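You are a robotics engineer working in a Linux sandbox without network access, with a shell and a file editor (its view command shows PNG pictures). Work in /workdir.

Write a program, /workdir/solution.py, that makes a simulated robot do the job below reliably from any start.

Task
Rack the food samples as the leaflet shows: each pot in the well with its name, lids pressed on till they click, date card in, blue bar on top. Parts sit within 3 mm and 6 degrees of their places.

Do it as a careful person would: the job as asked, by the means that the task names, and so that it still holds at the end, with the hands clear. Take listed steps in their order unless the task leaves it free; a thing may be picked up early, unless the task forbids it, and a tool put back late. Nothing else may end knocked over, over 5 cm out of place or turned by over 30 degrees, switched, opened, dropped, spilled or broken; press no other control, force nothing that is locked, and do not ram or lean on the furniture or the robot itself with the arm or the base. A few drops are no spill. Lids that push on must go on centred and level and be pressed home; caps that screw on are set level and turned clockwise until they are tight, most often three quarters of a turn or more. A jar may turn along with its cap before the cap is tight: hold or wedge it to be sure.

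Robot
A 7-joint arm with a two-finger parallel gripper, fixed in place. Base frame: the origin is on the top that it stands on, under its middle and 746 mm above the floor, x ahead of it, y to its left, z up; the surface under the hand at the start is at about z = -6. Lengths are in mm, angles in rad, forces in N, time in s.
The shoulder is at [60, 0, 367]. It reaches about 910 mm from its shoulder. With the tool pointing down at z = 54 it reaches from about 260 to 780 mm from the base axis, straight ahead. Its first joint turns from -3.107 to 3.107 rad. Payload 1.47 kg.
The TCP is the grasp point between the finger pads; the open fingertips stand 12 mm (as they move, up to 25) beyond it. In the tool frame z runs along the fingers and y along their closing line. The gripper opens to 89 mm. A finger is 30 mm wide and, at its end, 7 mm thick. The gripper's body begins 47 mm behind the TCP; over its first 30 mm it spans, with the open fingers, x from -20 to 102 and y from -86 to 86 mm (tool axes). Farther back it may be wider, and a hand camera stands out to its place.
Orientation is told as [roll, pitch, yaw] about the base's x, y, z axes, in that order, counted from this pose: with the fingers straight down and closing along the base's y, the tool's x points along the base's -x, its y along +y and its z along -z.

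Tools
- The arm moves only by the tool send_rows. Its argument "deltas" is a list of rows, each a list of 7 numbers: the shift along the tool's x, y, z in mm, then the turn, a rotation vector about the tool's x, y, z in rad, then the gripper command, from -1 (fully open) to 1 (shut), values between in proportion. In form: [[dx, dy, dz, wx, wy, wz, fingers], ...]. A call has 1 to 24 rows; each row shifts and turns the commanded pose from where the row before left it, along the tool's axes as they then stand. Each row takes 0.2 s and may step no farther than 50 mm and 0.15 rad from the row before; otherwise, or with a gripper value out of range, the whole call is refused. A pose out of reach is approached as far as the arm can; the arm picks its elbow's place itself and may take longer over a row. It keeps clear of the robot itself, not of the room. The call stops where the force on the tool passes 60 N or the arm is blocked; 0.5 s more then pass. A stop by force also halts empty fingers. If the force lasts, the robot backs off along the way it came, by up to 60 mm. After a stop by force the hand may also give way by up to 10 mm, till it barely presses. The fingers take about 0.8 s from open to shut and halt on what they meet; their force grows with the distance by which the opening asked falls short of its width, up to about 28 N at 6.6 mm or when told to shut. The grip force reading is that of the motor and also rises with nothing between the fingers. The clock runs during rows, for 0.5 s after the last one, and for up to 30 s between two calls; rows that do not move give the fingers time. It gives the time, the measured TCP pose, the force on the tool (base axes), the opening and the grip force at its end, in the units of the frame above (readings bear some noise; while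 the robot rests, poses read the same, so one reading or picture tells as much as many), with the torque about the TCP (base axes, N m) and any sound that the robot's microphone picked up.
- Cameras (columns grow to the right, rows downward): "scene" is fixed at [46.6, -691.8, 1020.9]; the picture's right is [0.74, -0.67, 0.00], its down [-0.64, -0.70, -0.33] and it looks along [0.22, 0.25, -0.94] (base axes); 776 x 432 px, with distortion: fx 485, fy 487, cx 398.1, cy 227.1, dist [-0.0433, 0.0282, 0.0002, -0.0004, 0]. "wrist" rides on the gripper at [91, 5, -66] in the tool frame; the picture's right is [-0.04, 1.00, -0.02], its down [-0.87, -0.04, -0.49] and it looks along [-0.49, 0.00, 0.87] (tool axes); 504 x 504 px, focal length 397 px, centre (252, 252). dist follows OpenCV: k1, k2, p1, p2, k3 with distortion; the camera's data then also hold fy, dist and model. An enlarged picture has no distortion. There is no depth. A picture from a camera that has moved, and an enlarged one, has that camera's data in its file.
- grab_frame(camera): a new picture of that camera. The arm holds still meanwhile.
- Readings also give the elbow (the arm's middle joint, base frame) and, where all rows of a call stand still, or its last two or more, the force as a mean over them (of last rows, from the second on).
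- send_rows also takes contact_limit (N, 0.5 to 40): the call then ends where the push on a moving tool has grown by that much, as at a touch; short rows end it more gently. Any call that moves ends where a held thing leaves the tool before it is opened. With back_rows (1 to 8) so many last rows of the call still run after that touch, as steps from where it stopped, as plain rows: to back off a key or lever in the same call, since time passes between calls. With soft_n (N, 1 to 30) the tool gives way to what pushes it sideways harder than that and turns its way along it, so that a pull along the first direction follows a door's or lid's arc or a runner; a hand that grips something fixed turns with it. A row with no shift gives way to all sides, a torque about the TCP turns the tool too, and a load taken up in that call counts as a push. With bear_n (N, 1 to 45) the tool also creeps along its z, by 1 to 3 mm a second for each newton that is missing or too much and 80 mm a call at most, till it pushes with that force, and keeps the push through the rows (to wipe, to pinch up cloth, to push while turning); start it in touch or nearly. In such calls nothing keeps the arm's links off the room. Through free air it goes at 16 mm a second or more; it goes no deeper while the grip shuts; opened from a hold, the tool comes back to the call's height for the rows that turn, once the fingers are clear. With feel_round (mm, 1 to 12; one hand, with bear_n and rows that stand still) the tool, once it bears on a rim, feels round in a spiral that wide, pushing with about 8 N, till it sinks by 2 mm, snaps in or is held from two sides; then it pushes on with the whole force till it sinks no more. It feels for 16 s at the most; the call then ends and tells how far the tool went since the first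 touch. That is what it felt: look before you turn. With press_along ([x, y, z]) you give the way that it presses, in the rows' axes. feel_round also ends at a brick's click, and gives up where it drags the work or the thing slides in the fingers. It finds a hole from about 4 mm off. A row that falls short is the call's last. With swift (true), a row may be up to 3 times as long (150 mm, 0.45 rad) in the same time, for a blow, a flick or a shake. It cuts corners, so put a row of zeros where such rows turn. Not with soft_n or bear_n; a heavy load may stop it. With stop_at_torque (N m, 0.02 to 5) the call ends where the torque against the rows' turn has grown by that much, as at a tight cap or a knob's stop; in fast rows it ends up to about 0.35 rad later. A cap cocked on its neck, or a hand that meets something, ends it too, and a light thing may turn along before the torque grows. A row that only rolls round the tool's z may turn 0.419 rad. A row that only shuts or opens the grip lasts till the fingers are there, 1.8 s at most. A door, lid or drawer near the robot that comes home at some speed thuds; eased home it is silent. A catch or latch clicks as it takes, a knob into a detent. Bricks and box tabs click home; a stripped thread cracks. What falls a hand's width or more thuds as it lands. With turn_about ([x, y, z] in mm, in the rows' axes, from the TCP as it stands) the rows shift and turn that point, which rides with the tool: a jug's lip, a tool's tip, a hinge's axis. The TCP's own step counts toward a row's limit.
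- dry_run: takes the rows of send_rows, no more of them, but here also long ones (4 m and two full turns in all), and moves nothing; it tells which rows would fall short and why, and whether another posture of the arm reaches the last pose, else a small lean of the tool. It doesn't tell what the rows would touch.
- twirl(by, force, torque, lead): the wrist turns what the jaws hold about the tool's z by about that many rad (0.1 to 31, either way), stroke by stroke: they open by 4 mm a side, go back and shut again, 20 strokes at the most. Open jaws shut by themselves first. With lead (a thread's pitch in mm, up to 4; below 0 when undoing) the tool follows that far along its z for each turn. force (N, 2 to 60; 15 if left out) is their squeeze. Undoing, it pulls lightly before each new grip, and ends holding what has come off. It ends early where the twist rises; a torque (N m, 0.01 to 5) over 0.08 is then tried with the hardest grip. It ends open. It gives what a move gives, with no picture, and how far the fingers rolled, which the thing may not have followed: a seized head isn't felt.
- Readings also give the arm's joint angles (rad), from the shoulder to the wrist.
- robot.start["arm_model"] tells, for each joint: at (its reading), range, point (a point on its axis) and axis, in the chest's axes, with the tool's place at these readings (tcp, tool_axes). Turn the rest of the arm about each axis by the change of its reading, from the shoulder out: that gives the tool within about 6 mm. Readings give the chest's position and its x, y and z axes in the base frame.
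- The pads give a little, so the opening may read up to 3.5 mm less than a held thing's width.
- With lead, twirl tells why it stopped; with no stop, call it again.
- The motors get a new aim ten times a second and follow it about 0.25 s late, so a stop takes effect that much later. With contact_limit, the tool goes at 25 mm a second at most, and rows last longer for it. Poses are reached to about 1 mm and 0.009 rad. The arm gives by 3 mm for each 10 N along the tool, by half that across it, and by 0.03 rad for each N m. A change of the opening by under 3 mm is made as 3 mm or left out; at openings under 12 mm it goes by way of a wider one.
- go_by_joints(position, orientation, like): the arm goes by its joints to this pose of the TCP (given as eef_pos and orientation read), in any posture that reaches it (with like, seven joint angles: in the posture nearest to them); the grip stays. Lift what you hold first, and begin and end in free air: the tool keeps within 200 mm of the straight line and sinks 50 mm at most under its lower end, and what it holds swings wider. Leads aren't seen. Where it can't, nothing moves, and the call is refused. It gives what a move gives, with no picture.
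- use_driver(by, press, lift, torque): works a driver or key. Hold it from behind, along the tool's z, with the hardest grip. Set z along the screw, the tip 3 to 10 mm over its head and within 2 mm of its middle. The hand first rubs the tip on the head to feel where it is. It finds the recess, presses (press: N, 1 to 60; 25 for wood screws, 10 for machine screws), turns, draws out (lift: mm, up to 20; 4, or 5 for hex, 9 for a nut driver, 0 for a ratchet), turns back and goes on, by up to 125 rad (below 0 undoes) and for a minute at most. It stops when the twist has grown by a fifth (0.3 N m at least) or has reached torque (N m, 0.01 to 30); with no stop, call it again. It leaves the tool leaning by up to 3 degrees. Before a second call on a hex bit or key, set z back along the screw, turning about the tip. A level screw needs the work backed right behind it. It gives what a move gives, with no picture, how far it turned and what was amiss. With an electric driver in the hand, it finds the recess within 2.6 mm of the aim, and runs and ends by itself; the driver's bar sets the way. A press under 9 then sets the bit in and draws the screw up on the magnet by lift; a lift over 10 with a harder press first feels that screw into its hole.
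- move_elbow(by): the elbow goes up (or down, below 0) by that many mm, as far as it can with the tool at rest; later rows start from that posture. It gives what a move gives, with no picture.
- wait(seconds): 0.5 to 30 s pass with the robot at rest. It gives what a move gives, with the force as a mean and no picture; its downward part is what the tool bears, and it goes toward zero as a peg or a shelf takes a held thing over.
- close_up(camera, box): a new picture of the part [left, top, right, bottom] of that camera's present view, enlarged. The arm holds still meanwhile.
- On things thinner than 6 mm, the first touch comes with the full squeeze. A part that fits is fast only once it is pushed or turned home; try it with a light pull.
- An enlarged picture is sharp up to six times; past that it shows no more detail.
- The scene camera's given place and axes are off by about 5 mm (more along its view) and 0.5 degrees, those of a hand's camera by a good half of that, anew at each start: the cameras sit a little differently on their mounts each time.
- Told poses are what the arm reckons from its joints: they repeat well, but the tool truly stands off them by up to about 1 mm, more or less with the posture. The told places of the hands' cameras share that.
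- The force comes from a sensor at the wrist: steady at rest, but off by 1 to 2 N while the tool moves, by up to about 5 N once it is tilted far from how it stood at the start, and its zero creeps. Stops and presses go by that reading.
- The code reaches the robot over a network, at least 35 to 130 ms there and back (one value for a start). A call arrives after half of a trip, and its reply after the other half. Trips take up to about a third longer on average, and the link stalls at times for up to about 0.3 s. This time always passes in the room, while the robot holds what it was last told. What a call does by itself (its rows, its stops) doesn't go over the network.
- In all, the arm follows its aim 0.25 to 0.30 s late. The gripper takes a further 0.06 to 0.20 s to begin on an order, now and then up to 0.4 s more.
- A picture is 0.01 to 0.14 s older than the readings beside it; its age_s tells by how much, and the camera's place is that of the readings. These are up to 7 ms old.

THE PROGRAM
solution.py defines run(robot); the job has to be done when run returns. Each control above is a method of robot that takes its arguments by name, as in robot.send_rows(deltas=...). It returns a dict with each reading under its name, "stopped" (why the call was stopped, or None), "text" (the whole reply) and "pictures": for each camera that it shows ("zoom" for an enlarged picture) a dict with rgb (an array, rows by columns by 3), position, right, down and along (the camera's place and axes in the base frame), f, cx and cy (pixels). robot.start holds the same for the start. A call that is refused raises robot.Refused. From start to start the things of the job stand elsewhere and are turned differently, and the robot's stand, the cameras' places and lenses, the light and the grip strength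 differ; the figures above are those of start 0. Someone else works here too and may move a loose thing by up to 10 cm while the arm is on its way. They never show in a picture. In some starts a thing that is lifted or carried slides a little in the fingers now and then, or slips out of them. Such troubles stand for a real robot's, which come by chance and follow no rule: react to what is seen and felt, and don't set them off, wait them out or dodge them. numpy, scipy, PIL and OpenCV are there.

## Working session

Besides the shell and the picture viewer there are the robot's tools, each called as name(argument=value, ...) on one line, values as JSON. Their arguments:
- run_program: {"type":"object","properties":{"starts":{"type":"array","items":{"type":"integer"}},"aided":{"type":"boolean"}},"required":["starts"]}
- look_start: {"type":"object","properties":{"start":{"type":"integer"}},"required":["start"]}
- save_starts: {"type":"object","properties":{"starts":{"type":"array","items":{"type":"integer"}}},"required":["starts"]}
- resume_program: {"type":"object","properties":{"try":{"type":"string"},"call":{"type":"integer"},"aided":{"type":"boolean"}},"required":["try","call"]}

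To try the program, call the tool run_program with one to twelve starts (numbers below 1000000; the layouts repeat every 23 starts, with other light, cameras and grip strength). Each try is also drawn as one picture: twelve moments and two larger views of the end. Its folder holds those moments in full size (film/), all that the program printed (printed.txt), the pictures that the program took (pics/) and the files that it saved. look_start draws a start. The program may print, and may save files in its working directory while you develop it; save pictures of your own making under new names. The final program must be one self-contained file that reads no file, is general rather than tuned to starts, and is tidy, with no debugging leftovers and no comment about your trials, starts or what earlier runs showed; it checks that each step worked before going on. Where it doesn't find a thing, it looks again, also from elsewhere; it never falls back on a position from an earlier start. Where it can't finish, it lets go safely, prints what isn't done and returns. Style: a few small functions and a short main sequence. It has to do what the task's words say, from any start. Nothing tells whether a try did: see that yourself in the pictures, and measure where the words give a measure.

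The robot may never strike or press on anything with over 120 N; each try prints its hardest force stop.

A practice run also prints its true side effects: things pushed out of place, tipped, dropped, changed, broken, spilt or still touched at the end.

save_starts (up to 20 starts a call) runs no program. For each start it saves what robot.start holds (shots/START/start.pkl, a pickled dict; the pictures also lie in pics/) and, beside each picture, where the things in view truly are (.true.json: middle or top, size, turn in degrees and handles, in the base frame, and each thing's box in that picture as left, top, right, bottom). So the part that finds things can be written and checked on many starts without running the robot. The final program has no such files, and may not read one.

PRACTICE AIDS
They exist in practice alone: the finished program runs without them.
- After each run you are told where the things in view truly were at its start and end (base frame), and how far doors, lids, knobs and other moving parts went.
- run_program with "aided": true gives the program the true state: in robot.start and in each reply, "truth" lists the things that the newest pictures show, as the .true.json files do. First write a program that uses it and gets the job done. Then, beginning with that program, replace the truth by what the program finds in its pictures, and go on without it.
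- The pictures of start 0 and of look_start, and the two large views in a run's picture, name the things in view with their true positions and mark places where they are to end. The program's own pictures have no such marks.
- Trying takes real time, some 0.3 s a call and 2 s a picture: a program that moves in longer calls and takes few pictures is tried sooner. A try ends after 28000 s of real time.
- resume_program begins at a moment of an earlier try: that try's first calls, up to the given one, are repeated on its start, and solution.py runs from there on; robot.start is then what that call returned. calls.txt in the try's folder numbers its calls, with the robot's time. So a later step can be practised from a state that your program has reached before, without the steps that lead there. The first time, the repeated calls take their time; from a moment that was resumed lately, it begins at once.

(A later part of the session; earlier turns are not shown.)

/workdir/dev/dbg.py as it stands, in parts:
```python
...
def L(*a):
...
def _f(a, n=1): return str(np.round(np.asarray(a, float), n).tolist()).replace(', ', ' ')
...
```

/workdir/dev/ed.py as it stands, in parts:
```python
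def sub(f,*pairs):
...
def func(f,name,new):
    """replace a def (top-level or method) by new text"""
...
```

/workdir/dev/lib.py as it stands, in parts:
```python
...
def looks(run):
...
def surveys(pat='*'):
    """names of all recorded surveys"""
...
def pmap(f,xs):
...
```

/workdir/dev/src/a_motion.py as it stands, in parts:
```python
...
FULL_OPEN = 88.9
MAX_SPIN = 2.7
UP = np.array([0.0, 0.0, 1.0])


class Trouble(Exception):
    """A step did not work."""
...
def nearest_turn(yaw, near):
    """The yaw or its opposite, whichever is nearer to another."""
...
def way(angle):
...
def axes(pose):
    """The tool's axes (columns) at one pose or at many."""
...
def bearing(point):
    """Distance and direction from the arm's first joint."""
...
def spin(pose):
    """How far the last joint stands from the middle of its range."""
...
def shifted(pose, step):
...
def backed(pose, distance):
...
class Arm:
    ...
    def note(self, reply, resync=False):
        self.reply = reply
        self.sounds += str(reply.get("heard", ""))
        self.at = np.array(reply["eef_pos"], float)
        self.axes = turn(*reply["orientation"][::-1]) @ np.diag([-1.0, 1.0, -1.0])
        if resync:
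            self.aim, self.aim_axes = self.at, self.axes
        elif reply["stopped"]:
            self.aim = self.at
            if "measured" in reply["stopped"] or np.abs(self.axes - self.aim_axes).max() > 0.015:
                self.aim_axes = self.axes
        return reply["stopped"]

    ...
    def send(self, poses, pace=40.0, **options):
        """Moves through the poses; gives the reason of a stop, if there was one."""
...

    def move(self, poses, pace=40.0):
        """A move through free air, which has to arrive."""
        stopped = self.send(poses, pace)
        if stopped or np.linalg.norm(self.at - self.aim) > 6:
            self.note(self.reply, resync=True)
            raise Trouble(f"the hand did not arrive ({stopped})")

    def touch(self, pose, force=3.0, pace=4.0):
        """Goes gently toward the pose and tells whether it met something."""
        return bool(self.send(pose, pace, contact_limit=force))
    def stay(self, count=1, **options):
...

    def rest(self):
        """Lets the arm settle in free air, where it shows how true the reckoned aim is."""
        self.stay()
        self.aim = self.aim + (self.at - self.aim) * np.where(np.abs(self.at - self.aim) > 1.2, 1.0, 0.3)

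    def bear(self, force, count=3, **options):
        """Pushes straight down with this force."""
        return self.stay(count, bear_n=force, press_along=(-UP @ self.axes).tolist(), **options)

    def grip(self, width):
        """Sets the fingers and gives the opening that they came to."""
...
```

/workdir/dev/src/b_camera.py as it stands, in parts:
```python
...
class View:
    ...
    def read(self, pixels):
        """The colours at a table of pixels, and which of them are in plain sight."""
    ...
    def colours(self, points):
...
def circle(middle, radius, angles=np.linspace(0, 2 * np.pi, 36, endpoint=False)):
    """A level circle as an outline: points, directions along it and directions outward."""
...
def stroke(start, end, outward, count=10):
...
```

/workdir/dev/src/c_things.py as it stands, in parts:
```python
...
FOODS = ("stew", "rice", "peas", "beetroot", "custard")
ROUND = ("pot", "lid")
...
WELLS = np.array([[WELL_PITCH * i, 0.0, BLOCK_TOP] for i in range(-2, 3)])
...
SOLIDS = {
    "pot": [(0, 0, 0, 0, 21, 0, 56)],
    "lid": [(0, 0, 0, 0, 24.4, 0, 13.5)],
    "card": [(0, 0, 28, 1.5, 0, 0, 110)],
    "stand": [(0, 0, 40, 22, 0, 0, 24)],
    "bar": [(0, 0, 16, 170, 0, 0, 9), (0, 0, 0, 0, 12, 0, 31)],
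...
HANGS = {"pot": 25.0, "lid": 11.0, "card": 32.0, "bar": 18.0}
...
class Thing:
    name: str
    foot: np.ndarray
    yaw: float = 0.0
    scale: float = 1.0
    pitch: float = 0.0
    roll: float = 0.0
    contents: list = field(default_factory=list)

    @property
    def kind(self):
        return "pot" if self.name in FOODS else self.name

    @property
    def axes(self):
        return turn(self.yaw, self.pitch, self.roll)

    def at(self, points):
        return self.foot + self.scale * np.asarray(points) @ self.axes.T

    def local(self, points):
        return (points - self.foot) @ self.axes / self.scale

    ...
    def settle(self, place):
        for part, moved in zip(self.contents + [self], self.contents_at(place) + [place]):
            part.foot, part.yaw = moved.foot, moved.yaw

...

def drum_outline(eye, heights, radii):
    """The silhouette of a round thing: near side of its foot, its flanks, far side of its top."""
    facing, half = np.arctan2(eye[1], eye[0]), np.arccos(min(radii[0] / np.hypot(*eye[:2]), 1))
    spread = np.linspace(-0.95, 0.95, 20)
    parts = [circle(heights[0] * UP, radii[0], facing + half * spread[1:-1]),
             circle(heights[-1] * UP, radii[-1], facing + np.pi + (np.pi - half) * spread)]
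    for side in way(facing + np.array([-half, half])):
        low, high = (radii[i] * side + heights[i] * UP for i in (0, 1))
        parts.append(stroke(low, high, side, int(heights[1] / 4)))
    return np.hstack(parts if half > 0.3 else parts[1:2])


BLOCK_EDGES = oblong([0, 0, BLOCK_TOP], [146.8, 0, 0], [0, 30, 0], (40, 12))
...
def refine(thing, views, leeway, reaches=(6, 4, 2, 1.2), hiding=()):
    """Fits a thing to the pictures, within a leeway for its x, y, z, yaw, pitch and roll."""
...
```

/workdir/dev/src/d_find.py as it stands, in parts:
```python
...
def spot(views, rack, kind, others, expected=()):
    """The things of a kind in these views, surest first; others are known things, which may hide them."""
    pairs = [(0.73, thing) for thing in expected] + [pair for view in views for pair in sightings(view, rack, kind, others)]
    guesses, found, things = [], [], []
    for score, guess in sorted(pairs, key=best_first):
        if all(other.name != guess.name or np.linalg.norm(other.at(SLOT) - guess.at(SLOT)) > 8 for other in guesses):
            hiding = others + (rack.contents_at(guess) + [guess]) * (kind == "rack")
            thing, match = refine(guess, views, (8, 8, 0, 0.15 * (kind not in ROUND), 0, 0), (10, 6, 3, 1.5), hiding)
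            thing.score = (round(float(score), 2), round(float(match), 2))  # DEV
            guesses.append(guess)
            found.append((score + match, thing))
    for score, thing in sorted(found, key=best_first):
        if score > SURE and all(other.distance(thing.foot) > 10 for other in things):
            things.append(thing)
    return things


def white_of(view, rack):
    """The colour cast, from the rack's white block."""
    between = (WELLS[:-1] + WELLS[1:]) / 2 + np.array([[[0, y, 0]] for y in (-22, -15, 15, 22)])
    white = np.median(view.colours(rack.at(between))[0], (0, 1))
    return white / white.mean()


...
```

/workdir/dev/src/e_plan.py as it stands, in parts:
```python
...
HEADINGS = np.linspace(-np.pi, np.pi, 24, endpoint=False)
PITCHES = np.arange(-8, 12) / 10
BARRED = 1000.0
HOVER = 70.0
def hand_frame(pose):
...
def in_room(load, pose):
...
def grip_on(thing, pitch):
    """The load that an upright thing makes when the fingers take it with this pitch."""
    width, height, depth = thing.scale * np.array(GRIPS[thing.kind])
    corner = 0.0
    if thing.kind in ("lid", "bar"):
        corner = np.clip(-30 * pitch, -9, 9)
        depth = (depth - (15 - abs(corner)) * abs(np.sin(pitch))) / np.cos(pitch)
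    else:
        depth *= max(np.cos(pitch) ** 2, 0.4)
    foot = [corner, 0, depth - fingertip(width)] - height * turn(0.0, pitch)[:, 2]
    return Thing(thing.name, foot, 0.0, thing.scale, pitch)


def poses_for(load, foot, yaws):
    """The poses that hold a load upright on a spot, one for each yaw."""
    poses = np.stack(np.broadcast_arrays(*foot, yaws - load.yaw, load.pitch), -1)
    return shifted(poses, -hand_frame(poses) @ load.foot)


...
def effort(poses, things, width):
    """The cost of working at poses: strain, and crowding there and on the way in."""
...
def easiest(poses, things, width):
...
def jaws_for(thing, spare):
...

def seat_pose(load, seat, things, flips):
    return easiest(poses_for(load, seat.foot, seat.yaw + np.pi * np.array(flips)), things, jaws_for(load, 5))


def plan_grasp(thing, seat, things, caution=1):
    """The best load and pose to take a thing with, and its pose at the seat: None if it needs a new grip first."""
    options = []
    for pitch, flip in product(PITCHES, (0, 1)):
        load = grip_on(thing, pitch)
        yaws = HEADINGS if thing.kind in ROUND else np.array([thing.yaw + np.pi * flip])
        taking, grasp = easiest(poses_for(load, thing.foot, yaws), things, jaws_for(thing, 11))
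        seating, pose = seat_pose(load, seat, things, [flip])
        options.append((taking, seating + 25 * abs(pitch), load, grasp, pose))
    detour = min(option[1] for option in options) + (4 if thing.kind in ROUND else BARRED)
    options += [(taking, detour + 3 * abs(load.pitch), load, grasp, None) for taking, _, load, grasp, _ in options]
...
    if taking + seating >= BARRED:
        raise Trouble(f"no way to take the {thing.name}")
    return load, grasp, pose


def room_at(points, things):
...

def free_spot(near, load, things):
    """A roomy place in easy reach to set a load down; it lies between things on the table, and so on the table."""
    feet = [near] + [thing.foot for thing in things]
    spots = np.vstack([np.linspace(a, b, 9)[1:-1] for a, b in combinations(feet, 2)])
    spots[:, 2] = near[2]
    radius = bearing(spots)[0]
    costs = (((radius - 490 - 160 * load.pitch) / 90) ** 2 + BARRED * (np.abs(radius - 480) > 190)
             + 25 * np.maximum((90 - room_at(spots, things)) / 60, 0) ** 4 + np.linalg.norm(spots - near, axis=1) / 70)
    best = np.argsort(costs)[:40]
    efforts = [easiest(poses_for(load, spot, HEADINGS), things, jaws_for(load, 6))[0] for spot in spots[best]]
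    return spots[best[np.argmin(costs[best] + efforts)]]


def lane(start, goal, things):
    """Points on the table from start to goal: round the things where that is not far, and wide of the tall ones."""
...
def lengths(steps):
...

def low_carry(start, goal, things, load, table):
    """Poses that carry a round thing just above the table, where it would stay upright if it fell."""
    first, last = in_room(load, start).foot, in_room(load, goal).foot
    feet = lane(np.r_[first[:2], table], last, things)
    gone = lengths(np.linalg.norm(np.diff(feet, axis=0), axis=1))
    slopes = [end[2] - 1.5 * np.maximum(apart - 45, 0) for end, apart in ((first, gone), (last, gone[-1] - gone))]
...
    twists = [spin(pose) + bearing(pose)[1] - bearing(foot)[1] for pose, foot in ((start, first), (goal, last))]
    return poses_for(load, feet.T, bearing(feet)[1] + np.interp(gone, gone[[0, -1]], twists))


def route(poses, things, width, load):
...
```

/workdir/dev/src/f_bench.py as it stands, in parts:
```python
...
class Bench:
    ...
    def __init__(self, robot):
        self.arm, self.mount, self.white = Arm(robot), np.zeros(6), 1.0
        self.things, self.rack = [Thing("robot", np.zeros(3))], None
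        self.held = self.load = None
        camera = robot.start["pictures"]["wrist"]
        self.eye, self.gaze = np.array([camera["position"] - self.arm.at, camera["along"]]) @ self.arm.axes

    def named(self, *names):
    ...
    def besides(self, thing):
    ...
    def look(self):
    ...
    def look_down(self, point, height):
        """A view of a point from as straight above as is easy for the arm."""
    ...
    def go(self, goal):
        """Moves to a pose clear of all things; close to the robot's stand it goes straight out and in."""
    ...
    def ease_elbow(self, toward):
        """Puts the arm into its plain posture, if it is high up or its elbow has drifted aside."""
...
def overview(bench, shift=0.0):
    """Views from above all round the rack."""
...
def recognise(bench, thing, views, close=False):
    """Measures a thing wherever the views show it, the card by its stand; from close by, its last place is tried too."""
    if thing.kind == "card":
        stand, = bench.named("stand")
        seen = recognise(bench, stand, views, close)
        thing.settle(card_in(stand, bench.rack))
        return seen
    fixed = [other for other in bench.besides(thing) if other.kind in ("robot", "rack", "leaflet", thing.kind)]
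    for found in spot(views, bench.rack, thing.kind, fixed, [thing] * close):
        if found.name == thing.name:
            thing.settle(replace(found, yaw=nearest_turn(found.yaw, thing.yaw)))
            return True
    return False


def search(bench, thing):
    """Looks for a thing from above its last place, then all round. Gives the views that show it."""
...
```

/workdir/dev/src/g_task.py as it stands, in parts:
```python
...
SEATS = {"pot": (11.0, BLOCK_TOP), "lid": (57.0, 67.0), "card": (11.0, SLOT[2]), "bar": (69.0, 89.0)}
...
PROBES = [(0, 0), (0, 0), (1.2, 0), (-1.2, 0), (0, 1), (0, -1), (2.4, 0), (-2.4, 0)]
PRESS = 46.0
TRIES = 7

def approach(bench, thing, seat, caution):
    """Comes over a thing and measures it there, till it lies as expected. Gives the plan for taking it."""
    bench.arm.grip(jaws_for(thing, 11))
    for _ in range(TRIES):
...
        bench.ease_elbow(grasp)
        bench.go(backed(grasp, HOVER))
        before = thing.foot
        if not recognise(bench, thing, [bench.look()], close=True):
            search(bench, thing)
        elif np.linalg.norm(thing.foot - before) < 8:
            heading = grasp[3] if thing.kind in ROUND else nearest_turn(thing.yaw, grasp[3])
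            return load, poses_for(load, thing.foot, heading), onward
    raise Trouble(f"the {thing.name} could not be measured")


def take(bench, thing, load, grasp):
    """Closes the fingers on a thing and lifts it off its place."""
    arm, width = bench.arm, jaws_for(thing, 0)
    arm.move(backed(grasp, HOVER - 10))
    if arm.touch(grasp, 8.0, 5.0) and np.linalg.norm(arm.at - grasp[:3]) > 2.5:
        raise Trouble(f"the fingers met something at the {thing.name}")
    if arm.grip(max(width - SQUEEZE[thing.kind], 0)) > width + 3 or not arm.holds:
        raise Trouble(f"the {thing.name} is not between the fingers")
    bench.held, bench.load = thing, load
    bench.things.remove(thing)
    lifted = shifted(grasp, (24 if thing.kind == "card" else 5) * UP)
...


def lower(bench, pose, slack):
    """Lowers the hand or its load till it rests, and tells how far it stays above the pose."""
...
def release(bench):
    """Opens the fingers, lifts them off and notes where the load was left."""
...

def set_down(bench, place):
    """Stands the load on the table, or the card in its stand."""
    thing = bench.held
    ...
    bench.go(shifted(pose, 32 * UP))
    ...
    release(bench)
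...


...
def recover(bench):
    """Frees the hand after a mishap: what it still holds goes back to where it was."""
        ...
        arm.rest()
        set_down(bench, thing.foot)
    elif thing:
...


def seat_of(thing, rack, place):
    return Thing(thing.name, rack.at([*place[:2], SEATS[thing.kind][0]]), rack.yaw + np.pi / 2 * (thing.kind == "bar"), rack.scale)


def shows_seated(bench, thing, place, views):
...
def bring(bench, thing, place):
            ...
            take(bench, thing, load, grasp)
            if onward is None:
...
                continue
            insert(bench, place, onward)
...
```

```bash
cd /workdir/dev
cat > e1.py <<'E'
from ed import *
func('src/a_motion.py','move','''    def move(self, poses, pace=40.0):
        """A move through free air, which has to arrive."""
        goal = np.atleast_2d(poses)[-1]
        if not self.send(poses, pace) and np.linalg.norm(self.at - goal[:3]) > 3:
            self.rest()
            self.send(goal, pace)
        if self.reply["stopped"] or np.linalg.norm(self.at - goal[:3]) > 6:
            raise Trouble(f"the hand did not arrive ({self.note(self.reply, resync=True) or 'out of reach'})")
''')
func('src/a_motion.py','rest','''    def rest(self):
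        """Lets the arm settle in free air, where it shows how true the reckoned aim is."""
        self.stay()
        self.aim = self.aim + (self.at - self.aim) * np.where(np.abs(self.at - self.aim) > 1.2, 1.0, 0.3)
        self.trust_axes(0.012)

    def trust_axes(self, limit):
        if np.abs(self.axes - self.aim_axes).max() > limit:
            self.aim_axes = self.axes
''')
sub('src/a_motion.py','''            if "measured" in reply["stopped"] or np.abs(self.axes - self.aim_axes).max() > 0.015:
                self.aim_axes = self.axes
''','''            self.trust_axes(0.0 if "measured" in reply["stopped"] else 0.015)
''','MAX_SPIN = 2.7\n','MAX_SPIN = 2.7\nQUARTER = np.pi / 2\n')
sub('src/c_things.py','part.foot, part.yaw = moved.foot, moved.yaw','part.foot, part.yaw, part.pitch = moved.foot, moved.yaw, QUARTER * round(moved.pitch / QUARTER)')
func('src/c_things.py','drum_outline','''def drum_outline(eye, heights, radii):
    """The silhouette of a round thing: its flanks, and the far side of an end that is in sight or else its near side."""
    facing, half = np.arctan2(eye[1], eye[0]), np.arccos(min(radii[0] / np.hypot(*eye[:2]), 1))
    spread = np.linspace(-0.95, 0.95, 20)
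    near, far = facing + half * spread[1:-1], facing + np.pi + (np.pi - half) * spread
    parts = [circle(heights[0] * UP, radii[0], far if eye[2] < heights[0] else near),
             circle(heights[-1] * UP, radii[-1], far if eye[2] > heights[-1] else near)]
    for side in way(facing + np.array([-half, half])):
        low, high = (radii[i] * side + heights[i] * UP for i in (0, 1))
        parts.append(stroke(low, high, side, int(heights[1] / 4)))
    return np.hstack(parts if half > 0.3 else parts[1:2])
''')
sub('src/e_plan.py','depth *= max(np.cos(pitch) ** 2, 0.4)','depth *= 0.4 if thing.pitch else max(np.cos(pitch) ** 2, 0.4)',
 '"""The load that an upright thing makes when the fingers take it with this pitch."""','"""The load that a thing makes when the fingers take it with this pitch against its own axis."""')
func('src/e_plan.py','poses_for','''def poses_for(load, foot, yaws, lean=0.0):
    """The poses that hold a load with its foot at a point and with this lean, one for each yaw."""
    poses = np.stack(np.broadcast_arrays(*foot.T, yaws - load.yaw, load.pitch - lean), -1)
    return shifted(poses, -hand_frame(poses) @ load.foot)


def resting(load, place, yaws, lean):
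    """The poses at which a round load rests on a place of the table, upright or on its side."""
    radius, _, height = load.scale * np.array(SOLIDS[load.kind][0][4:])
    return poses_for(load, place + radius * abs(np.sin(lean)) * UP - height / 2 * np.sin(lean) * way(yaws), yaws, lean)


def grasps_of(thing, load, flip):
    """The poses that take a thing as this load; a thing that is not round from above, from one of its two sides."""
    yaws = HEADINGS if thing.kind in ROUND and not thing.pitch else np.array([thing.yaw + np.pi * flip])
    return poses_for(load, thing.foot, yaws, thing.pitch * (-1) ** flip)
''')
func('src/e_plan.py','seat_pose','')
func('src/e_plan.py','plan_grasp','''def plan_grasp(thing, seat, things, caution=1):
    """The best load and pose to take a thing with, and its pose at the seat: None if it needs a new grip first."""
    options = []
    for pitch, flip in product(PITCHES, (0, 1)):
        load = grip_on(thing, pitch + thing.pitch * (-1) ** flip)
        taking, grasp = easiest(grasps_of(thing, load, flip), things, jaws_for(thing, 11))
        pose = poses_for(load, seat.foot, seat.yaw + np.pi * flip)
        options.append((taking, effort(pose, things, jaws_for(thing, 5)) + 25 * abs(pitch), load, grasp, pose))
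    detour = 0 if thing.pitch else min(option[1] for option in options) + (4 if thing.kind in ROUND else BARRED)
    options += [(taking, detour + 3 * abs(grasp[4]), load, grasp, None) for taking, _, load, grasp, _ in options]
    taking, seating, load, grasp, pose = min(options, key=lambda option: caution * option[0] + option[1])
    if taking + seating >= BARRED:
        raise Trouble(f"no way to take the {thing.name}")
    return load, grasp, pose
''')
func('src/e_plan.py','free_spot','''def free_spot(near, holds, things):
    """A roomy place and a heading that suit all these (load, lean) pairs; it lies between things on the table."""
    feet = [near] + [thing.foot for thing in things]
    places = np.vstack([np.linspace(a, b, 9)[1:-1] for a, b in combinations(feet, 2)])
    places[:, 2] = near[2]
    radius, pitch = bearing(places)[0], np.mean([load.pitch - lean for load, lean in holds])
    costs = (((radius - 490 - 160 * pitch) / 90) ** 2 + BARRED * (np.abs(radius - 480) > 190)
             + 25 * np.maximum((90 - room_at(places, things)) / 60, 0) ** 4 + np.linalg.norm(places - near, axis=1) / 70)
    options = []
    for _ in range(25):
        place = places[np.argmin(costs)]
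        efforts = sum(effort(resting(load, place, HEADINGS, lean), things, jaws_for(load, 8)) for load, lean in holds)
        options.append((costs.min() + efforts.min(), place, HEADINGS[np.argmin(efforts)]))
        costs += BARRED * (np.linalg.norm(places - place, axis=1) < 30)
    return min(options, key=lambda option: option[0])[1:]
''')
func('src/e_plan.py','low_carry','''def low_carry(start, goal, things, load, table):
    """Poses that carry a round thing low over the table, where a fall does the least harm."""
    first, last = in_room(load, start), in_room(load, goal)
    feet = lane(np.r_[first.foot[:2], table], last.foot, things)
    gone = lengths(np.linalg.norm(np.diff(feet, axis=0), axis=1))
    slopes = [end.foot[2] - 1.5 * np.maximum(apart - 45, 0) for end, apart in ((first, gone), (last, gone[-1] - gone))]
    feet[:, 2] = np.maximum(np.max(slopes, 0), table + HANGS[load.kind] + 10)
    twists = [spin(pose) + bearing(pose)[1] - bearing(end.foot)[1] for pose, end in ((start, first), (goal, last))]
    twist, lean = (np.interp(gone, gone[[0, -1]], ends) for ends in (twists, (first.pitch, last.pitch)))
    return poses_for(load, feet, bearing(feet)[1] + twist, lean)
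''')
sub('src/f_bench.py','self.held = self.load = None','self.held = self.load = self.grasp = None')
func('src/g_task.py','approach','''def approach(bench, thing, seat, caution):
    """Comes over a thing and measures it there, till it lies as expected. Gives the plan for taking it."""
    bench.arm.grip(jaws_for(thing, 11))
    for _ in range(4):
        load, grasp, onward = plan_grasp(thing, seat, bench.besides(thing), caution)
        bench.ease_elbow(grasp)
        bench.go(backed(grasp, HOVER))
        before, view = replace(thing), bench.look()
        if not recognise(bench, thing, [view], close=True):
            search(bench, thing)
        elif np.linalg.norm(thing.foot - before.foot) < 8 and thing.pitch == before.pitch:
            thing.fallen = thing.pitch != 0 or thing.kind == "lid" and is_hollow(view, thing)
            poses = grasps_of(thing, load, int(np.cos(grasp[3] - thing.yaw) < 0))
            return load, poses[np.argmax(np.cos(poses[:, 3] - grasp[3]))], onward
    raise Trouble(f"the {thing.name} could not be measured")
''')
sub('src/c_things.py','    contents: list','    fallen: bool = False\n    contents: list')
sub('src/g_task.py','bench.held, bench.load = thing, load','bench.held, bench.load, bench.grasp = thing, load, grasp','set_down(bench, thing.foot)','set_down(bench, bench.grasp)',
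'''            if onward is None:
                set_down(bench, free_spot(thing.foot, load, bench.things))
''','''            if thing.fallen or onward is None:
                stand_aside(bench)
''')
func('src/g_task.py','set_down','''def set_down(bench, pose):
    """Puts the load down on the table, or the card into its stand."""
    bench.go(shifted(pose, (32 if bench.held.kind in ROUND else 80) * UP))
    lower(bench, pose, 6)
    release(bench)


def stand_aside(bench):
    """Stands the load on a free place; a fallen one is righted there by quarter turns, each with a new grip."""
    thing, lean = bench.held, bench.load.pitch - bench.grasp[4]
    pitches = RIGHTING if lean > -1 else RIGHTING[::-1]
    quarters = thing.fallen * (1 if thing.pitch else 2)
    loads = [grip_on(thing, pitch) for pitch in pitches[2 - quarters:]]
    holds = [(bench.load, lean)] + [(load, load.pitch - pitch) for load in loads for pitch in pitches]
    place, heading = free_spot(np.r_[thing.foot[:2], bench.rack.foot[2]], holds, bench.things)
    poses = [resting(load, place, heading, lean) for load, lean in holds]
    set_down(bench, poses[0])
    for load, grasp, pose in zip(loads, poses[1::2], poses[2::2]):
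        bench.arm.grip(jaws_for(thing, 11))
        bench.go(backed(grasp, HOVER))
        take(bench, thing, load, grasp)
        set_down(bench, pose)
    thing.foot[2] = place[2]
''')
func('src/g_task.py','seat_of','''def seat_of(thing, rack, place):
    yaw = nearest_turn(rack.yaw + QUARTER, thing.yaw) if thing.kind == "bar" else rack.yaw
    return Thing(thing.name, rack.at([*place[:2], SEATS[thing.kind][0]]), yaw, rack.scale)
''')
sub('src/g_task.py','PRESS = 46.0','# The hand\'s pitch before and after it turns a thing by a quarter.\nRIGHTING = (1.1 - QUARTER, 1.1)\nPRESS = 46.0')
sub('src/d_find.py','def white_of','''def is_hollow(view, lid):
    """Whether a lid shows its shaded inner wall, and so lies upside down."""
    inner, rim = (view.colours(lid.at(circle(13.2 * UP, radius)[0]))[0].sum(1) for radius in (18.5, 22.8))
    L("  -> hollow", _f(np.percentile(inner / rim, [10, 25, 50]), 2))  # DEV
    return np.percentile(inner / rim, 25) < 0.72


def white_of''')
E
python3 e1.py; cat > t8.py <<'E'
from lib import *
import re
def one(run):
    Ls=looks(run); T=open(f'/workdir/runs/{run}/log.txt').read(); out=[]
    for i in re.findall(r'look (\d+) #\d+\nrecognise lid',T):
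        v=Ls[int(i)]
        if v.eye[2]>260: continue
        th=min((t for t in v.things if t.name=='lid'),key=lambda t:np.linalg.norm(t.foot-backed(v.p['pose'],-70)[:3]))
        th,m=refine(th,[v],(8,8,0,0,0,0))
        if m<.5: continue
        inner, rim = (v.colours(th.at(circle(13.2 * UP, radius)[0]))[0].sum(1) for radius in (18.5, 22.8))
        out.append((round(float(np.percentile(inner/rim,25)),2),run,i))
    return out
R=sorted(sum(pmap(one,surveys('019_*')+surveys('02[23]_*')),[])); print(len(R),R[:14])
E
python3 t8.py
```

```text
98 [(0.39, '019_start15', '70'), (0.4, '019_start15', '80'), (0.42, '019_start15', '65'), (0.43, '019_start15', '60'), (0.43, '019_start15', '75'), (0.84, '019_start18', '46'), (0.84, '022_start18', '46'), (0.85, '022_start15', '37'), (0.86, '022_start22', '44'), (0.86, '023_start3', '46'), (0.87, '019_start1', '41'), (0.87, '023_start2', '40'), (0.87, '023_start3', '50'), (0.88, '019_start16', '51')]
```

```bash
cd /workdir/dev && cat > e1.py <<'E'
from ed import *
sub('src/d_find.py','25) < 0.72','25) < 0.66','0.15 * (kind not in ROUND), 0, 0)','0.15 * guess.has_sides, 0, 0)')
sub('src/c_things.py','''    @property
    def axes(self):''','''    @property
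    def has_sides(self):
        return self.kind not in ROUND or self.pitch != 0

    @property
    def axes(self):''')
sub('src/e_plan.py','HEADINGS if thing.kind in ROUND and not thing.pitch else np.array([thing.yaw + np.pi * flip])','np.array([thing.yaw + np.pi * flip]) if thing.has_sides else HEADINGS')
sub('src/f_bench.py','thing.settle(replace(found, yaw=nearest_turn(found.yaw, thing.yaw)))','thing.settle(found)')
sub('src/g_task.py','poses = grasps_of(thing, load, int(np.cos(grasp[3] - thing.yaw) < 0))','poses = grasps_of(thing, load, int(np.cos(grasp[3] - thing.yaw) < 0))',
 'np.linalg.norm(thing.foot - before.foot) < 8 and','np.linalg.norm(thing.foot - before.foot) < 8 and')
E
python3 e1.py; cat > x6.py <<'E'

_survey = survey
def survey(bench):
    _survey(bench)
    for t in bench.named(*FOODS) + bench.named('lid')[:2]:
        try:
            load, grasp, onward = approach(bench, t, seat_of(t, bench.rack, WELLS[2]), 1)
            take(bench, t, load, grasp)
            if t.kind == 'lid':
                t.fallen = True; stand_aside(bench); continue
            l2 = grip_on(t, 1.1); holds = [(load, 0), (l2, 0), (l2, QUARTER)]
            place, heading = free_spot(t.foot, holds, bench.things)
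            P = [resting(l, place, heading, lean) for l, lean in holds]
            set_down(bench, P[0]); bench.arm.grip(jaws_for(t, 11)); bench.go(backed(P[1], HOVER)); take(bench, t, l2, P[1]); set_down(bench, P[2])
            bench.look_down(t.foot + np.random.uniform(-80, 80, 3) * [1, 1, 0], 450); _S['pics'][-1]['tag'] = 'down ' + t.name
        except Trouble as e:
            L('!! TROUBLE lay', e); recover(bench); search(bench, t)
    for v, p in zip(overview(bench), _S['pics'][-6:]): p['tag'] = 'over'
def close_pot(bench, pot, lid, n=[0], f=close_pot):
    f(bench, pot, lid); n[0] += 1
    if n[0] == 2: raise Trouble('test over')
E
./mk.sh; cat x6.py >> ../solution.py; python3 smoke.py
```

```text
1354 ../solution.py
Stopped: test over. Not done: lids, date card, bar.
smoke done
```

run_program(starts=[4,9], aided=true)

```text
start 4: the program ran to its end; ended at 581 s after 315 calls; force stops 0; side effects: none; picture: runs/024_start4/film.png
truly, at the start (base frame, mm): sample rack middle [327.0, -359.0, 43.0], turned -87.0 degrees; stew sample pot middle [229.0, -58.0, 27.0], turned -132.0 degrees; rice sample pot middle [150.0, -342.0, 27.0], turned -62.0 degrees; peas sample pot middle [401.0, -66.0, 27.0], turned 85.0 degrees; beetroot sample pot middle [475.0, -236.0, 27.0], turned 18.0 degrees; custard sample pot middle [532.0, -45.0, 27.0], turned 148.0 degrees; date card middle [470.0, -372.0, 58.0], turned -81.0 degrees; keeper bar middle [90.0, -404.0, 14.0], turned -93.0 degrees; pot lid middle [452.0, -505.0, 6.0], turned 72.0 degrees; pot lid middle [390.0, -692.0, 6.0], turned -29.0 degrees; pot lid middle [216.0, -705.0, 6.0], turned 169.0 degrees; pot lid middle [207.0, -631.0, 6.0], turned -100.0 degrees; pot lid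 middle [432.0, -572.0, 6.0], turned -106.0 degrees; card stand middle [473.0, -372.0, 11.0], turned -81.0 degrees; leaflet middle [621.0, -324.0, 131.0], turned -90.0 degrees
truly, at the end (base frame, mm): sample rack middle [327.0, -359.0, 43.0], turned -87.0 degrees; stew sample pot middle [199.0, -387.0, 20.0], turned 119.0 degrees; rice sample pot middle [179.0, -486.0, 20.0], turned 39.0 degrees; peas sample pot middle [436.0, -62.0, 20.0], turned -180.0 degrees; beetroot sample pot middle [450.0, -173.0, 20.0], turned -13.0 degrees; date card middle [470.0, -372.0, 58.0], turned -81.0 degrees; keeper bar middle [90.0, -404.0, 14.0], turned -93.0 degrees; pot lid middle [169.0, -300.0, 23.0], turned 89.0 degrees; pot lid middle [390.0, -692.0, 6.0], turned -29.0 degrees; pot lid middle [216.0, -705.0, 6.0], turned 169.0 degrees; pot lid middle [207.0, -632.0, 6.0], turned -100.0 degrees; pot lid middle [334.0, -604.0, 6.0], turned -152.0 degrees
Stopped: the lid was not found. Not done: pots, lids, date card, bar.

start 9: the program ran to its end; ended at 1093 s after 572 calls; force stops 0; side effects: none; picture: runs/024_start9/film.png
truly, at the start (base frame, mm): sample rack middle [343.0, 279.0, 34.0], turned -15.0 degrees; rice sample pot middle [336.0, 44.0, 18.0], turned -120.0 degrees; peas sample pot middle [8.0, 343.0, 18.0], turned 178.0 degrees; beetroot sample pot middle [71.0, 392.0, 18.0], turned 177.0 degrees; custard sample pot middle [230.0, 451.0, 18.0], turned 119.0 degrees; date card middle [515.0, 376.0, 48.0], turned -32.0 degrees; keeper bar middle [340.0, 145.0, 6.0], turned -24.0 degrees; pot lid middle [567.0, -22.0, -3.0], turned -71.0 degrees; pot lid middle [673.0, 104.0, -3.0], turned -28.0 degrees; pot lid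 middle [545.0, 45.0, -3.0], turned -159.0 degrees; pot lid middle [799.0, 208.0, -3.0], turned -177.0 degrees; pot lid middle [689.0, 248.0, -3.0], turned 179.0 degrees; card stand middle [513.0, 374.0, 2.0], turned -32.0 degrees; leaflet middle [536.0, 556.0, 121.0], turned -1.0 degrees
truly, at the end (base frame, mm): sample rack middle [343.0, 279.0, 34.0], turned -15.0 degrees; stew sample pot middle [234.0, 308.0, 29.0], turned 155.0 degrees; rice sample pot middle [288.0, 294.0, 29.0], turned -89.0 degrees; peas sample pot middle [345.0, 281.0, 29.0], turned 92.0 degrees; beetroot sample pot middle [400.0, 266.0, 29.0], turned 134.0 degrees; custard sample pot middle [453.0, 252.0, 29.0], turned 104.0 degrees; date card middle [515.0, 376.0, 48.0], turned -32.0 degrees; keeper bar middle [340.0, 145.0, 6.0], turned -24.0 degrees; pot lid middle [567.0, -22.0, -3.0], turned -71.0 degrees; pot lid middle [234.0, 308.0, 52.0], turned -88.0 degrees; pot lid middle [288.0, 294.0, 52.0], turned -128.0 degrees; pot lid middle [663.0, 194.0, -3.0], turned 102.0 degrees; pot lid middle [655.0, 284.0, -3.0], turned 97.0 degrees; card stand middle [513.0, 374.0, 2.0], turned -32.0 degrees; leaflet middle [536.0, 556.0, 121.0], turned -1.0 degrees
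Stopped: test over. Not done: lids, date card, bar.
```

```bash
cd /workdir/dev && python3 brief.py '024_*' | cut -c1-1200; grep -h -E "hollow" ../runs/024_*/log.txt | tr '\n' ' '
```

```text
024_start4  | re | #265 set_down the hand did not arrive (out of reach) | #265 TROUBLE lay the hand did not arrive (out of reach) | search lid | #311 search the lid was not found
024_start9 pot:d0.9,m0.81,u6 lid:d1.1,m0.89 |  4.5 | re | re | re | rice -2.7 | re | re | re
  -> hollow [0.9 0.93 0.96]   -> hollow [0.91 0.93 0.96]   -> hollow [0.9 0.92 0.97]   -> hollow [0.87 0.9 0.94]   -> hollow [0.83 0.94 1.01]   -> hollow [0.94 0.97 1.01] 
```

```bash
cd /workdir/dev && cat mk.sh && wc -l src/*.py dbg.py && cat src/a_motion.py src/b_camera.py
```

```text
#!/bin/sh
# mk.sh [final] : builds solution.py (with the debug wrapper unless "final")
cd /workdir/dev
if [ "$1" = final ]; then cat src/*.py | grep -v '# DEV$' > ../solution.py; else cat src/*.py dbg.py > ../solution.py; fi
python3 -m py_compile ../solution.py && wc -l ../solution.py
  193 src/a_motion.py
  146 src/b_camera.py
  181 src/c_things.py
  173 src/d_find.py
  188 src/e_plan.py
  149 src/f_bench.py
  248 src/g_task.py
   76 dbg.py
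 1354 total
"""Racks the food samples: pots into their wells, lids clicked on, date card in, keeper bar on top.

Lengths are in mm. A pose of the hand is (x, y, z, heading, pitch): the hand camera stands out toward
the heading, the fingers lean that way by the pitch, and their closing line is always level.
"""
from dataclasses import dataclass, field, replace
from itertools import combinations, product

import cv2
import numpy as np
from scipy import ndimage
from scipy.optimize import least_squares, linear_sum_assignment
from scipy.sparse.csgraph import dijkstra
from scipy.spatial import cKDTree
from scipy.spatial.transform import Rotation

# ---------------------------------------------------------------- the robot

SHOULDER = np.array([60.0, 0.0, 367.0])
WRIST_BACK, WRIST_ASIDE = 247.0, 76.0
WRIST_NEAR, WRIST_FAR = 165.0, 644.0
FULL_OPEN = 88.9
MAX_SPIN = 2.7
QUARTER = np.pi / 2
UP = np.array([0.0, 0.0, 1.0])


class Trouble(Exception):
    """A step did not work."""


def wrap(angle):
    return (angle + np.pi) % (2 * np.pi) - np.pi


def nearest_turn(yaw, near):
    """The yaw or its opposite, whichever is nearer to another."""
    return near + wrap(2 * (yaw - near)) / 2


def way(angle):
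    return np.stack([np.cos(angle), np.sin(angle), 0 * angle], -1)


def turn(yaw, pitch=0.0, roll=0.0):
    angles = np.stack(np.broadcast_arrays(roll, pitch, yaw), -1)
    return Rotation.from_euler("xyz", angles.reshape(-1, 3)).as_matrix().reshape(*angles.shape, 3)


def axes(pose):
    """The tool's axes (columns) at one pose or at many."""
    return turn(pose[..., 3], -pose[..., 4], np.pi)


def bearing(point):
    """Distance and direction from the arm's first joint."""
    x, y = point[..., 0] - SHOULDER[0], point[..., 1]
    return np.hypot(x, y), np.arctan2(y, x)


def spin(pose):
    """How far the last joint stands from the middle of its range."""
    return wrap(pose[..., 3] - bearing(pose)[1])


def wrist(pose):
    return pose[..., :3] - WRIST_BACK * axes(pose)[..., 2]


def stretch(pose):
    """The distance from the shoulder to the end of the forearm."""
    along, arm = axes(pose)[..., 2], wrist(pose) - SHOULDER
    ahead = np.sum(arm * along, -1)
    aside = np.linalg.norm(arm - ahead[..., None] * along, axis=-1)
    return np.hypot(ahead, aside - WRIST_ASIDE)


def shifted(pose, step):
    return pose + step @ np.eye(3, 5)


def backed(pose, distance):
    return shifted(pose, -distance * axes(pose)[..., 2])


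def sweep(start, end, count=20):
    """Poses from start to end round the base, the last joint keeping off its stop."""
    ends = [np.r_[bearing(p), p[2], spin(p), p[4]] for p in (start, end)]
    reach, angle, z, twist, pitch = np.linspace(*ends, count).T
    return np.c_[SHOULDER[0] + reach * np.cos(angle), reach * np.sin(angle), z, angle + twist, pitch]


class Arm:
    """Turns poses into rows and keeps the last readings."""

    def __init__(self, robot):
        self.robot = robot
        self.width = FULL_OPEN
        self.sounds = ""
        self.note(robot.start, resync=True)

    def note(self, reply, resync=False):
        self.reply = reply
        self.sounds += str(reply.get("heard", ""))
        self.at = np.array(reply["eef_pos"], float)
        self.axes = turn(*reply["orientation"][::-1]) @ np.diag([-1.0, 1.0, -1.0])
        if resync:
            self.aim, self.aim_axes = self.at, self.axes
        elif reply["stopped"]:
            self.aim = self.at
            self.trust_axes(0.0 if "measured" in reply["stopped"] else 0.015)
        return reply["stopped"]

    @property
    def pose(self):
        yaw, pitch, _ = Rotation.from_matrix(self.axes).as_euler("ZYX")
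        return np.r_[self.at, yaw, -pitch]

    @property
    def holds(self):
        return self.reply["opening"] > self.width + (1.5 if self.width else 0.2)

    def row(self, step=(0, 0, 0), twist=(0, 0, 0)):
        return [float(v) for v in (*step, *twist, 1 - 2 * self.width / FULL_OPEN)]

    def rows_to(self, poses, pace):
        """The rows through these poses, and the aim after each."""
        rows, aims, at, now = [], [], self.aim, self.aim_axes
        for pose in np.atleast_2d(poses):
            step, twist = pose[:3] - at, Rotation.from_matrix(now.T @ axes(pose)).as_rotvec()
            count = 1 + int(max(np.linalg.norm(step) / pace, np.linalg.norm(twist) / 0.145))
            for _ in range(count):
                rows.append(self.row(now.T @ step / count, twist / count))
                at, now = at + step / count, now @ Rotation.from_rotvec(twist / count).as_matrix()
                aims.append((at, now))
        return rows, aims

    def send(self, poses, pace=40.0, **options):
        """Moves through the poses; gives the reason of a stop, if there was one."""
        rows, aims = self.rows_to(poses, pace)
        for first in range(0, len(rows), 24):
            self.aim, self.aim_axes = aims[first:first + 24][-1]
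            if self.note(self.robot.send_rows(deltas=rows[first:first + 24], **options)):
                break
        return self.reply["stopped"]

    def move(self, poses, pace=40.0):
        """A move through free air, which has to arrive."""
        goal = np.atleast_2d(poses)[-1]
        if not self.send(poses, pace) and np.linalg.norm(self.at - goal[:3]) > 3:
            self.rest()
            self.send(goal, pace)
        if self.reply["stopped"] or np.linalg.norm(self.at - goal[:3]) > 6:
            raise Trouble(f"the hand did not arrive ({self.note(self.reply, resync=True) or 'out of reach'})")

    def touch(self, pose, force=3.0, pace=4.0):
        """Goes gently toward the pose and tells whether it met something."""
        return bool(self.send(pose, pace, contact_limit=force))

    def stay(self, count=1, **options):
        return self.note(self.robot.send_rows(deltas=[self.row()] * count, **options))

    def rest(self):
        """Lets the arm settle in free air, where it shows how true the reckoned aim is."""
        self.stay()
        self.aim = self.aim + (self.at - self.aim) * np.where(np.abs(self.at - self.aim) > 1.2, 1.0, 0.3)
        self.trust_axes(0.012)

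    def trust_axes(self, limit):
        if np.abs(self.axes - self.aim_axes).max() > limit:
            self.aim_axes = self.axes

    def bear(self, force, count=3, **options):
        """Pushes straight down with this force."""
        return self.stay(count, bear_n=force, press_along=(-UP @ self.axes).tolist(), **options)

    def grip(self, width):
        """Sets the fingers and gives the opening that they came to."""
        self.width = min(width, FULL_OPEN)
        self.stay()
        return self.reply["opening"]

    def unwind(self, pose):
        """Goes to a pose in free air in the plain posture, elbow up."""
        like = [float(bearing(pose)[1]), 0.0, 0.0, 1.8, 0.0, 1.0, float(-spin(pose))]
        angles = Rotation.from_matrix(axes(pose) @ np.diag([-1.0, 1.0, -1.0])).as_euler("xyz")
        try:
            reply = self.robot.go_by_joints(position=pose[:3].tolist(), orientation=angles.tolist(), like=like)
        except self.robot.Refused:
            return self.move(sweep(self.pose, pose)[1:])
        self.aim, self.aim_axes = pose[:3], axes(pose)
        self.note(reply)


# ---------------------------------------------------------------- pictures

PLAN_STEP = 2.0


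def fingertip(opening):
    """How far the fingertips stand beyond the TCP; they swing on links of 55 mm."""
    return np.sqrt(55.0 ** 2 - (opening / 2 - 9) ** 2) - 30


def ramp(value, low, high):
    return np.clip((value - low) / (high - low), 0, 1)


class View:
    """A picture of the hand camera. mount corrects its told place (mm) and axes (mrad)."""

    def __init__(self, picture, tool_axes, opening, mount, white):
        self.picture, self.tool_axes = picture, tool_axes
        self.rgb = np.float32(picture["rgb"] / white)
        self.remount(mount)
        self.clear = self.beside_fingers(opening)

    def remount(self, mount):
        told = np.stack([self.picture[key] for key in ("right", "down", "along")], 1)
        self.eye = self.picture["position"] + self.tool_axes @ mount[:3]
        self.axes = told @ Rotation.from_rotvec(mount[3:] / 1000).as_matrix()

    def beside_fingers(self, opening):
        mask = np.ones(self.rgb.shape[:2], np.uint8)
        for side in (-1, 1):
            corners = [(x, side * (opening / 2 + y), fingertip(opening) - back) for x in (-18, 18)
                       for y, back in ((-2, -3), (10, -3), (-2, 55), (40, 55))]
            pixels = self.project(self.picture["tcp"] + corners @ self.tool_axes.T)
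            cv2.fillConvexPoly(mask, cv2.convexHull(pixels.astype(np.int32)), 0)
        return mask

    def project(self, points):
        local = (points - self.eye) @ self.axes
        middle = np.array([self.picture["cx"], self.picture["cy"]]) - 0.5
        return middle + self.picture["f"] * local[..., :2] / np.maximum(local[..., 2:], 1.0)

    def read(self, pixels):
        """The colours at a table of pixels, and which of them are in plain sight."""
        pixels = np.clip(pixels, -9, 9999).astype(np.float32)
        return (cv2.remap(self.rgb, pixels, None, cv2.INTER_LINEAR, borderMode=cv2.BORDER_REPLICATE),
                cv2.remap(self.clear, pixels, None, cv2.INTER_NEAREST) > 0)

    def colours(self, points):
        rgb, seen = self.read(self.project(points).reshape(-1, points.shape[-2], 2))
        return rgb.reshape(points.shape), seen.reshape(points.shape[:-1])

    def plan(self, height):
        """The picture laid onto the level plane at this height: points, colours, what is in sight."""
        far = (height - self.eye[2]) / min(self.axes[2, 2], -0.3)
        line = np.arange(-0.7 * far - 40, 0.7 * far + 40, PLAN_STEP)
        x, y, _ = self.eye + far * self.axes[:, 2]
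        points = np.stack(np.meshgrid(x + line, y + line, height), -1)[:, :, 0]
        return (points, *self.colours(points))

    def edges(self, outline, reach, contrast):
        """Looks across an outline for the picture's edges: their pixels, normals and which were found."""
        points, along, outward = outline
        pixels = self.project(points)
        normal = (self.project(points + along) - pixels)[:, ::-1] * [1, -1]
        normal /= np.linalg.norm(normal, axis=1, keepdims=True) + 1e-9
        normal[np.sum((self.project(points + outward) - pixels) * normal, 1) < 0] *= -1
        scale = self.picture["f"] / np.median(np.linalg.norm(points - self.eye, axis=1))
        steps = np.arange(-1, 1.001, 0.25 / max(reach * scale, 2)) * max(reach * scale, 2)
        line = pixels[:, None] + steps[:, None] * normal[:, None]
        aside = normal[:, None, ::-1] * [1, -1]
        inner, outer = (np.mean([self.read(line + side * normal[:, None] + k * aside)[0] for k in (-1, 0, 1)], 0)
                        for side in (-1, 1))
        strength = ndimage.gaussian_filter1d(contrast(inner, outer), 2, axis=1, mode="nearest")
        best = np.argmax(strength * (1 - 0.3 * (steps / steps[0]) ** 2), 1)
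        rows = np.arange(len(best))
        seen = self.read(line)[1].all(1)
        found = seen & (strength[rows, best] > 1) & (best > 0) & (best < len(steps) - 1)
        return line[rows, best], normal, found, seen


def tones(rgb):
    """Hue in degrees, saturation and brightness."""
    hsv = cv2.cvtColor(np.float32(rgb).reshape(-1, 1, 3), cv2.COLOR_RGB2HSV).reshape(np.shape(rgb))
    return np.moveaxis(hsv, -1, 0)


def any_step(inner, outer):
    return np.linalg.norm(np.log((outer + 15) / (inner + 15)), axis=-1) / 0.06


def dark_inside(inner, outer):
    return np.log((outer.mean(-1) + 60) / (inner.mean(-1) + 60)) / 0.04


def light_inside(inner, outer):
    return dark_inside(outer, inner)


def tinted(*weights):
    """A contrast for things whose red, green and blue stand out from the ground with these weights."""
    return lambda inner, outer: np.log((inner + 25) / (outer + 25)) @ weights


def circle(middle, radius, angles=np.linspace(0, 2 * np.pi, 36, endpoint=False)):
    """A level circle as an outline: points, directions along it and directions outward."""
    return np.stack([middle + radius * way(angles), way(angles + np.pi / 2), way(angles)])


def stroke(start, end, outward, count=10):
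    start, end = np.array(start, float), np.array(end, float)
    points = start + np.linspace(0.08, 0.92, count)[:, None] * (end - start)
    return np.stack(np.broadcast_arrays(points, (end - start) / np.linalg.norm(end - start), outward))


def oblong(middle, a, b, counts=(12, 3)):
    """The outline of a rectangle with the half sides a and b (vectors)."""
    middle, a, b = np.array(middle, float), np.array(a, float), np.array(b, float)
    return np.hstack([stroke(middle + v - u, middle + v + u, v / np.linalg.norm(v), n)
                      for u, w, n in ((a, b, counts[0]), (b, a, counts[1])) for v in (w, -w)])


def fit(views, model, guess, leeway, reaches):
    """Moves a model's numbers till its outlines lie on the pictures' edges.

    model(numbers, view) gives (outline, contrast) pairs; reaches are the search widths of the rounds.
    Gives the numbers and the share of the visible outline that matches.
    """
    guess = numbers = np.array(guess, float)
    for reach in reaches:
        marks = [[view.edges(outline, reach, contrast) for outline, contrast in model(numbers, view)] for view in views]

        def misses(values):
            return np.concatenate([[]] + [np.sum((view.project(outline[0]) - pixels) * normal, 1)[found]
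                                          for view, parts in zip(views, marks)
                                          for (outline, _), (pixels, normal, found, _) in zip(model(values, view), parts)])

        def costs(values):
            miss, width = misses(values), max(0.6, reach / 3)
            return np.r_[np.sign(miss) * np.sqrt(np.log1p((miss / width) ** 2)), (values - guess) / leeway]

        numbers = least_squares(costs, numbers, x_scale=leeway, max_nfev=15, ftol=1e-4).x
    visible = sum(part[3].sum() for parts in marks for part in parts)
    return numbers, np.sum(np.abs(misses(numbers)) < 1.5) / max(visible, 20)
```

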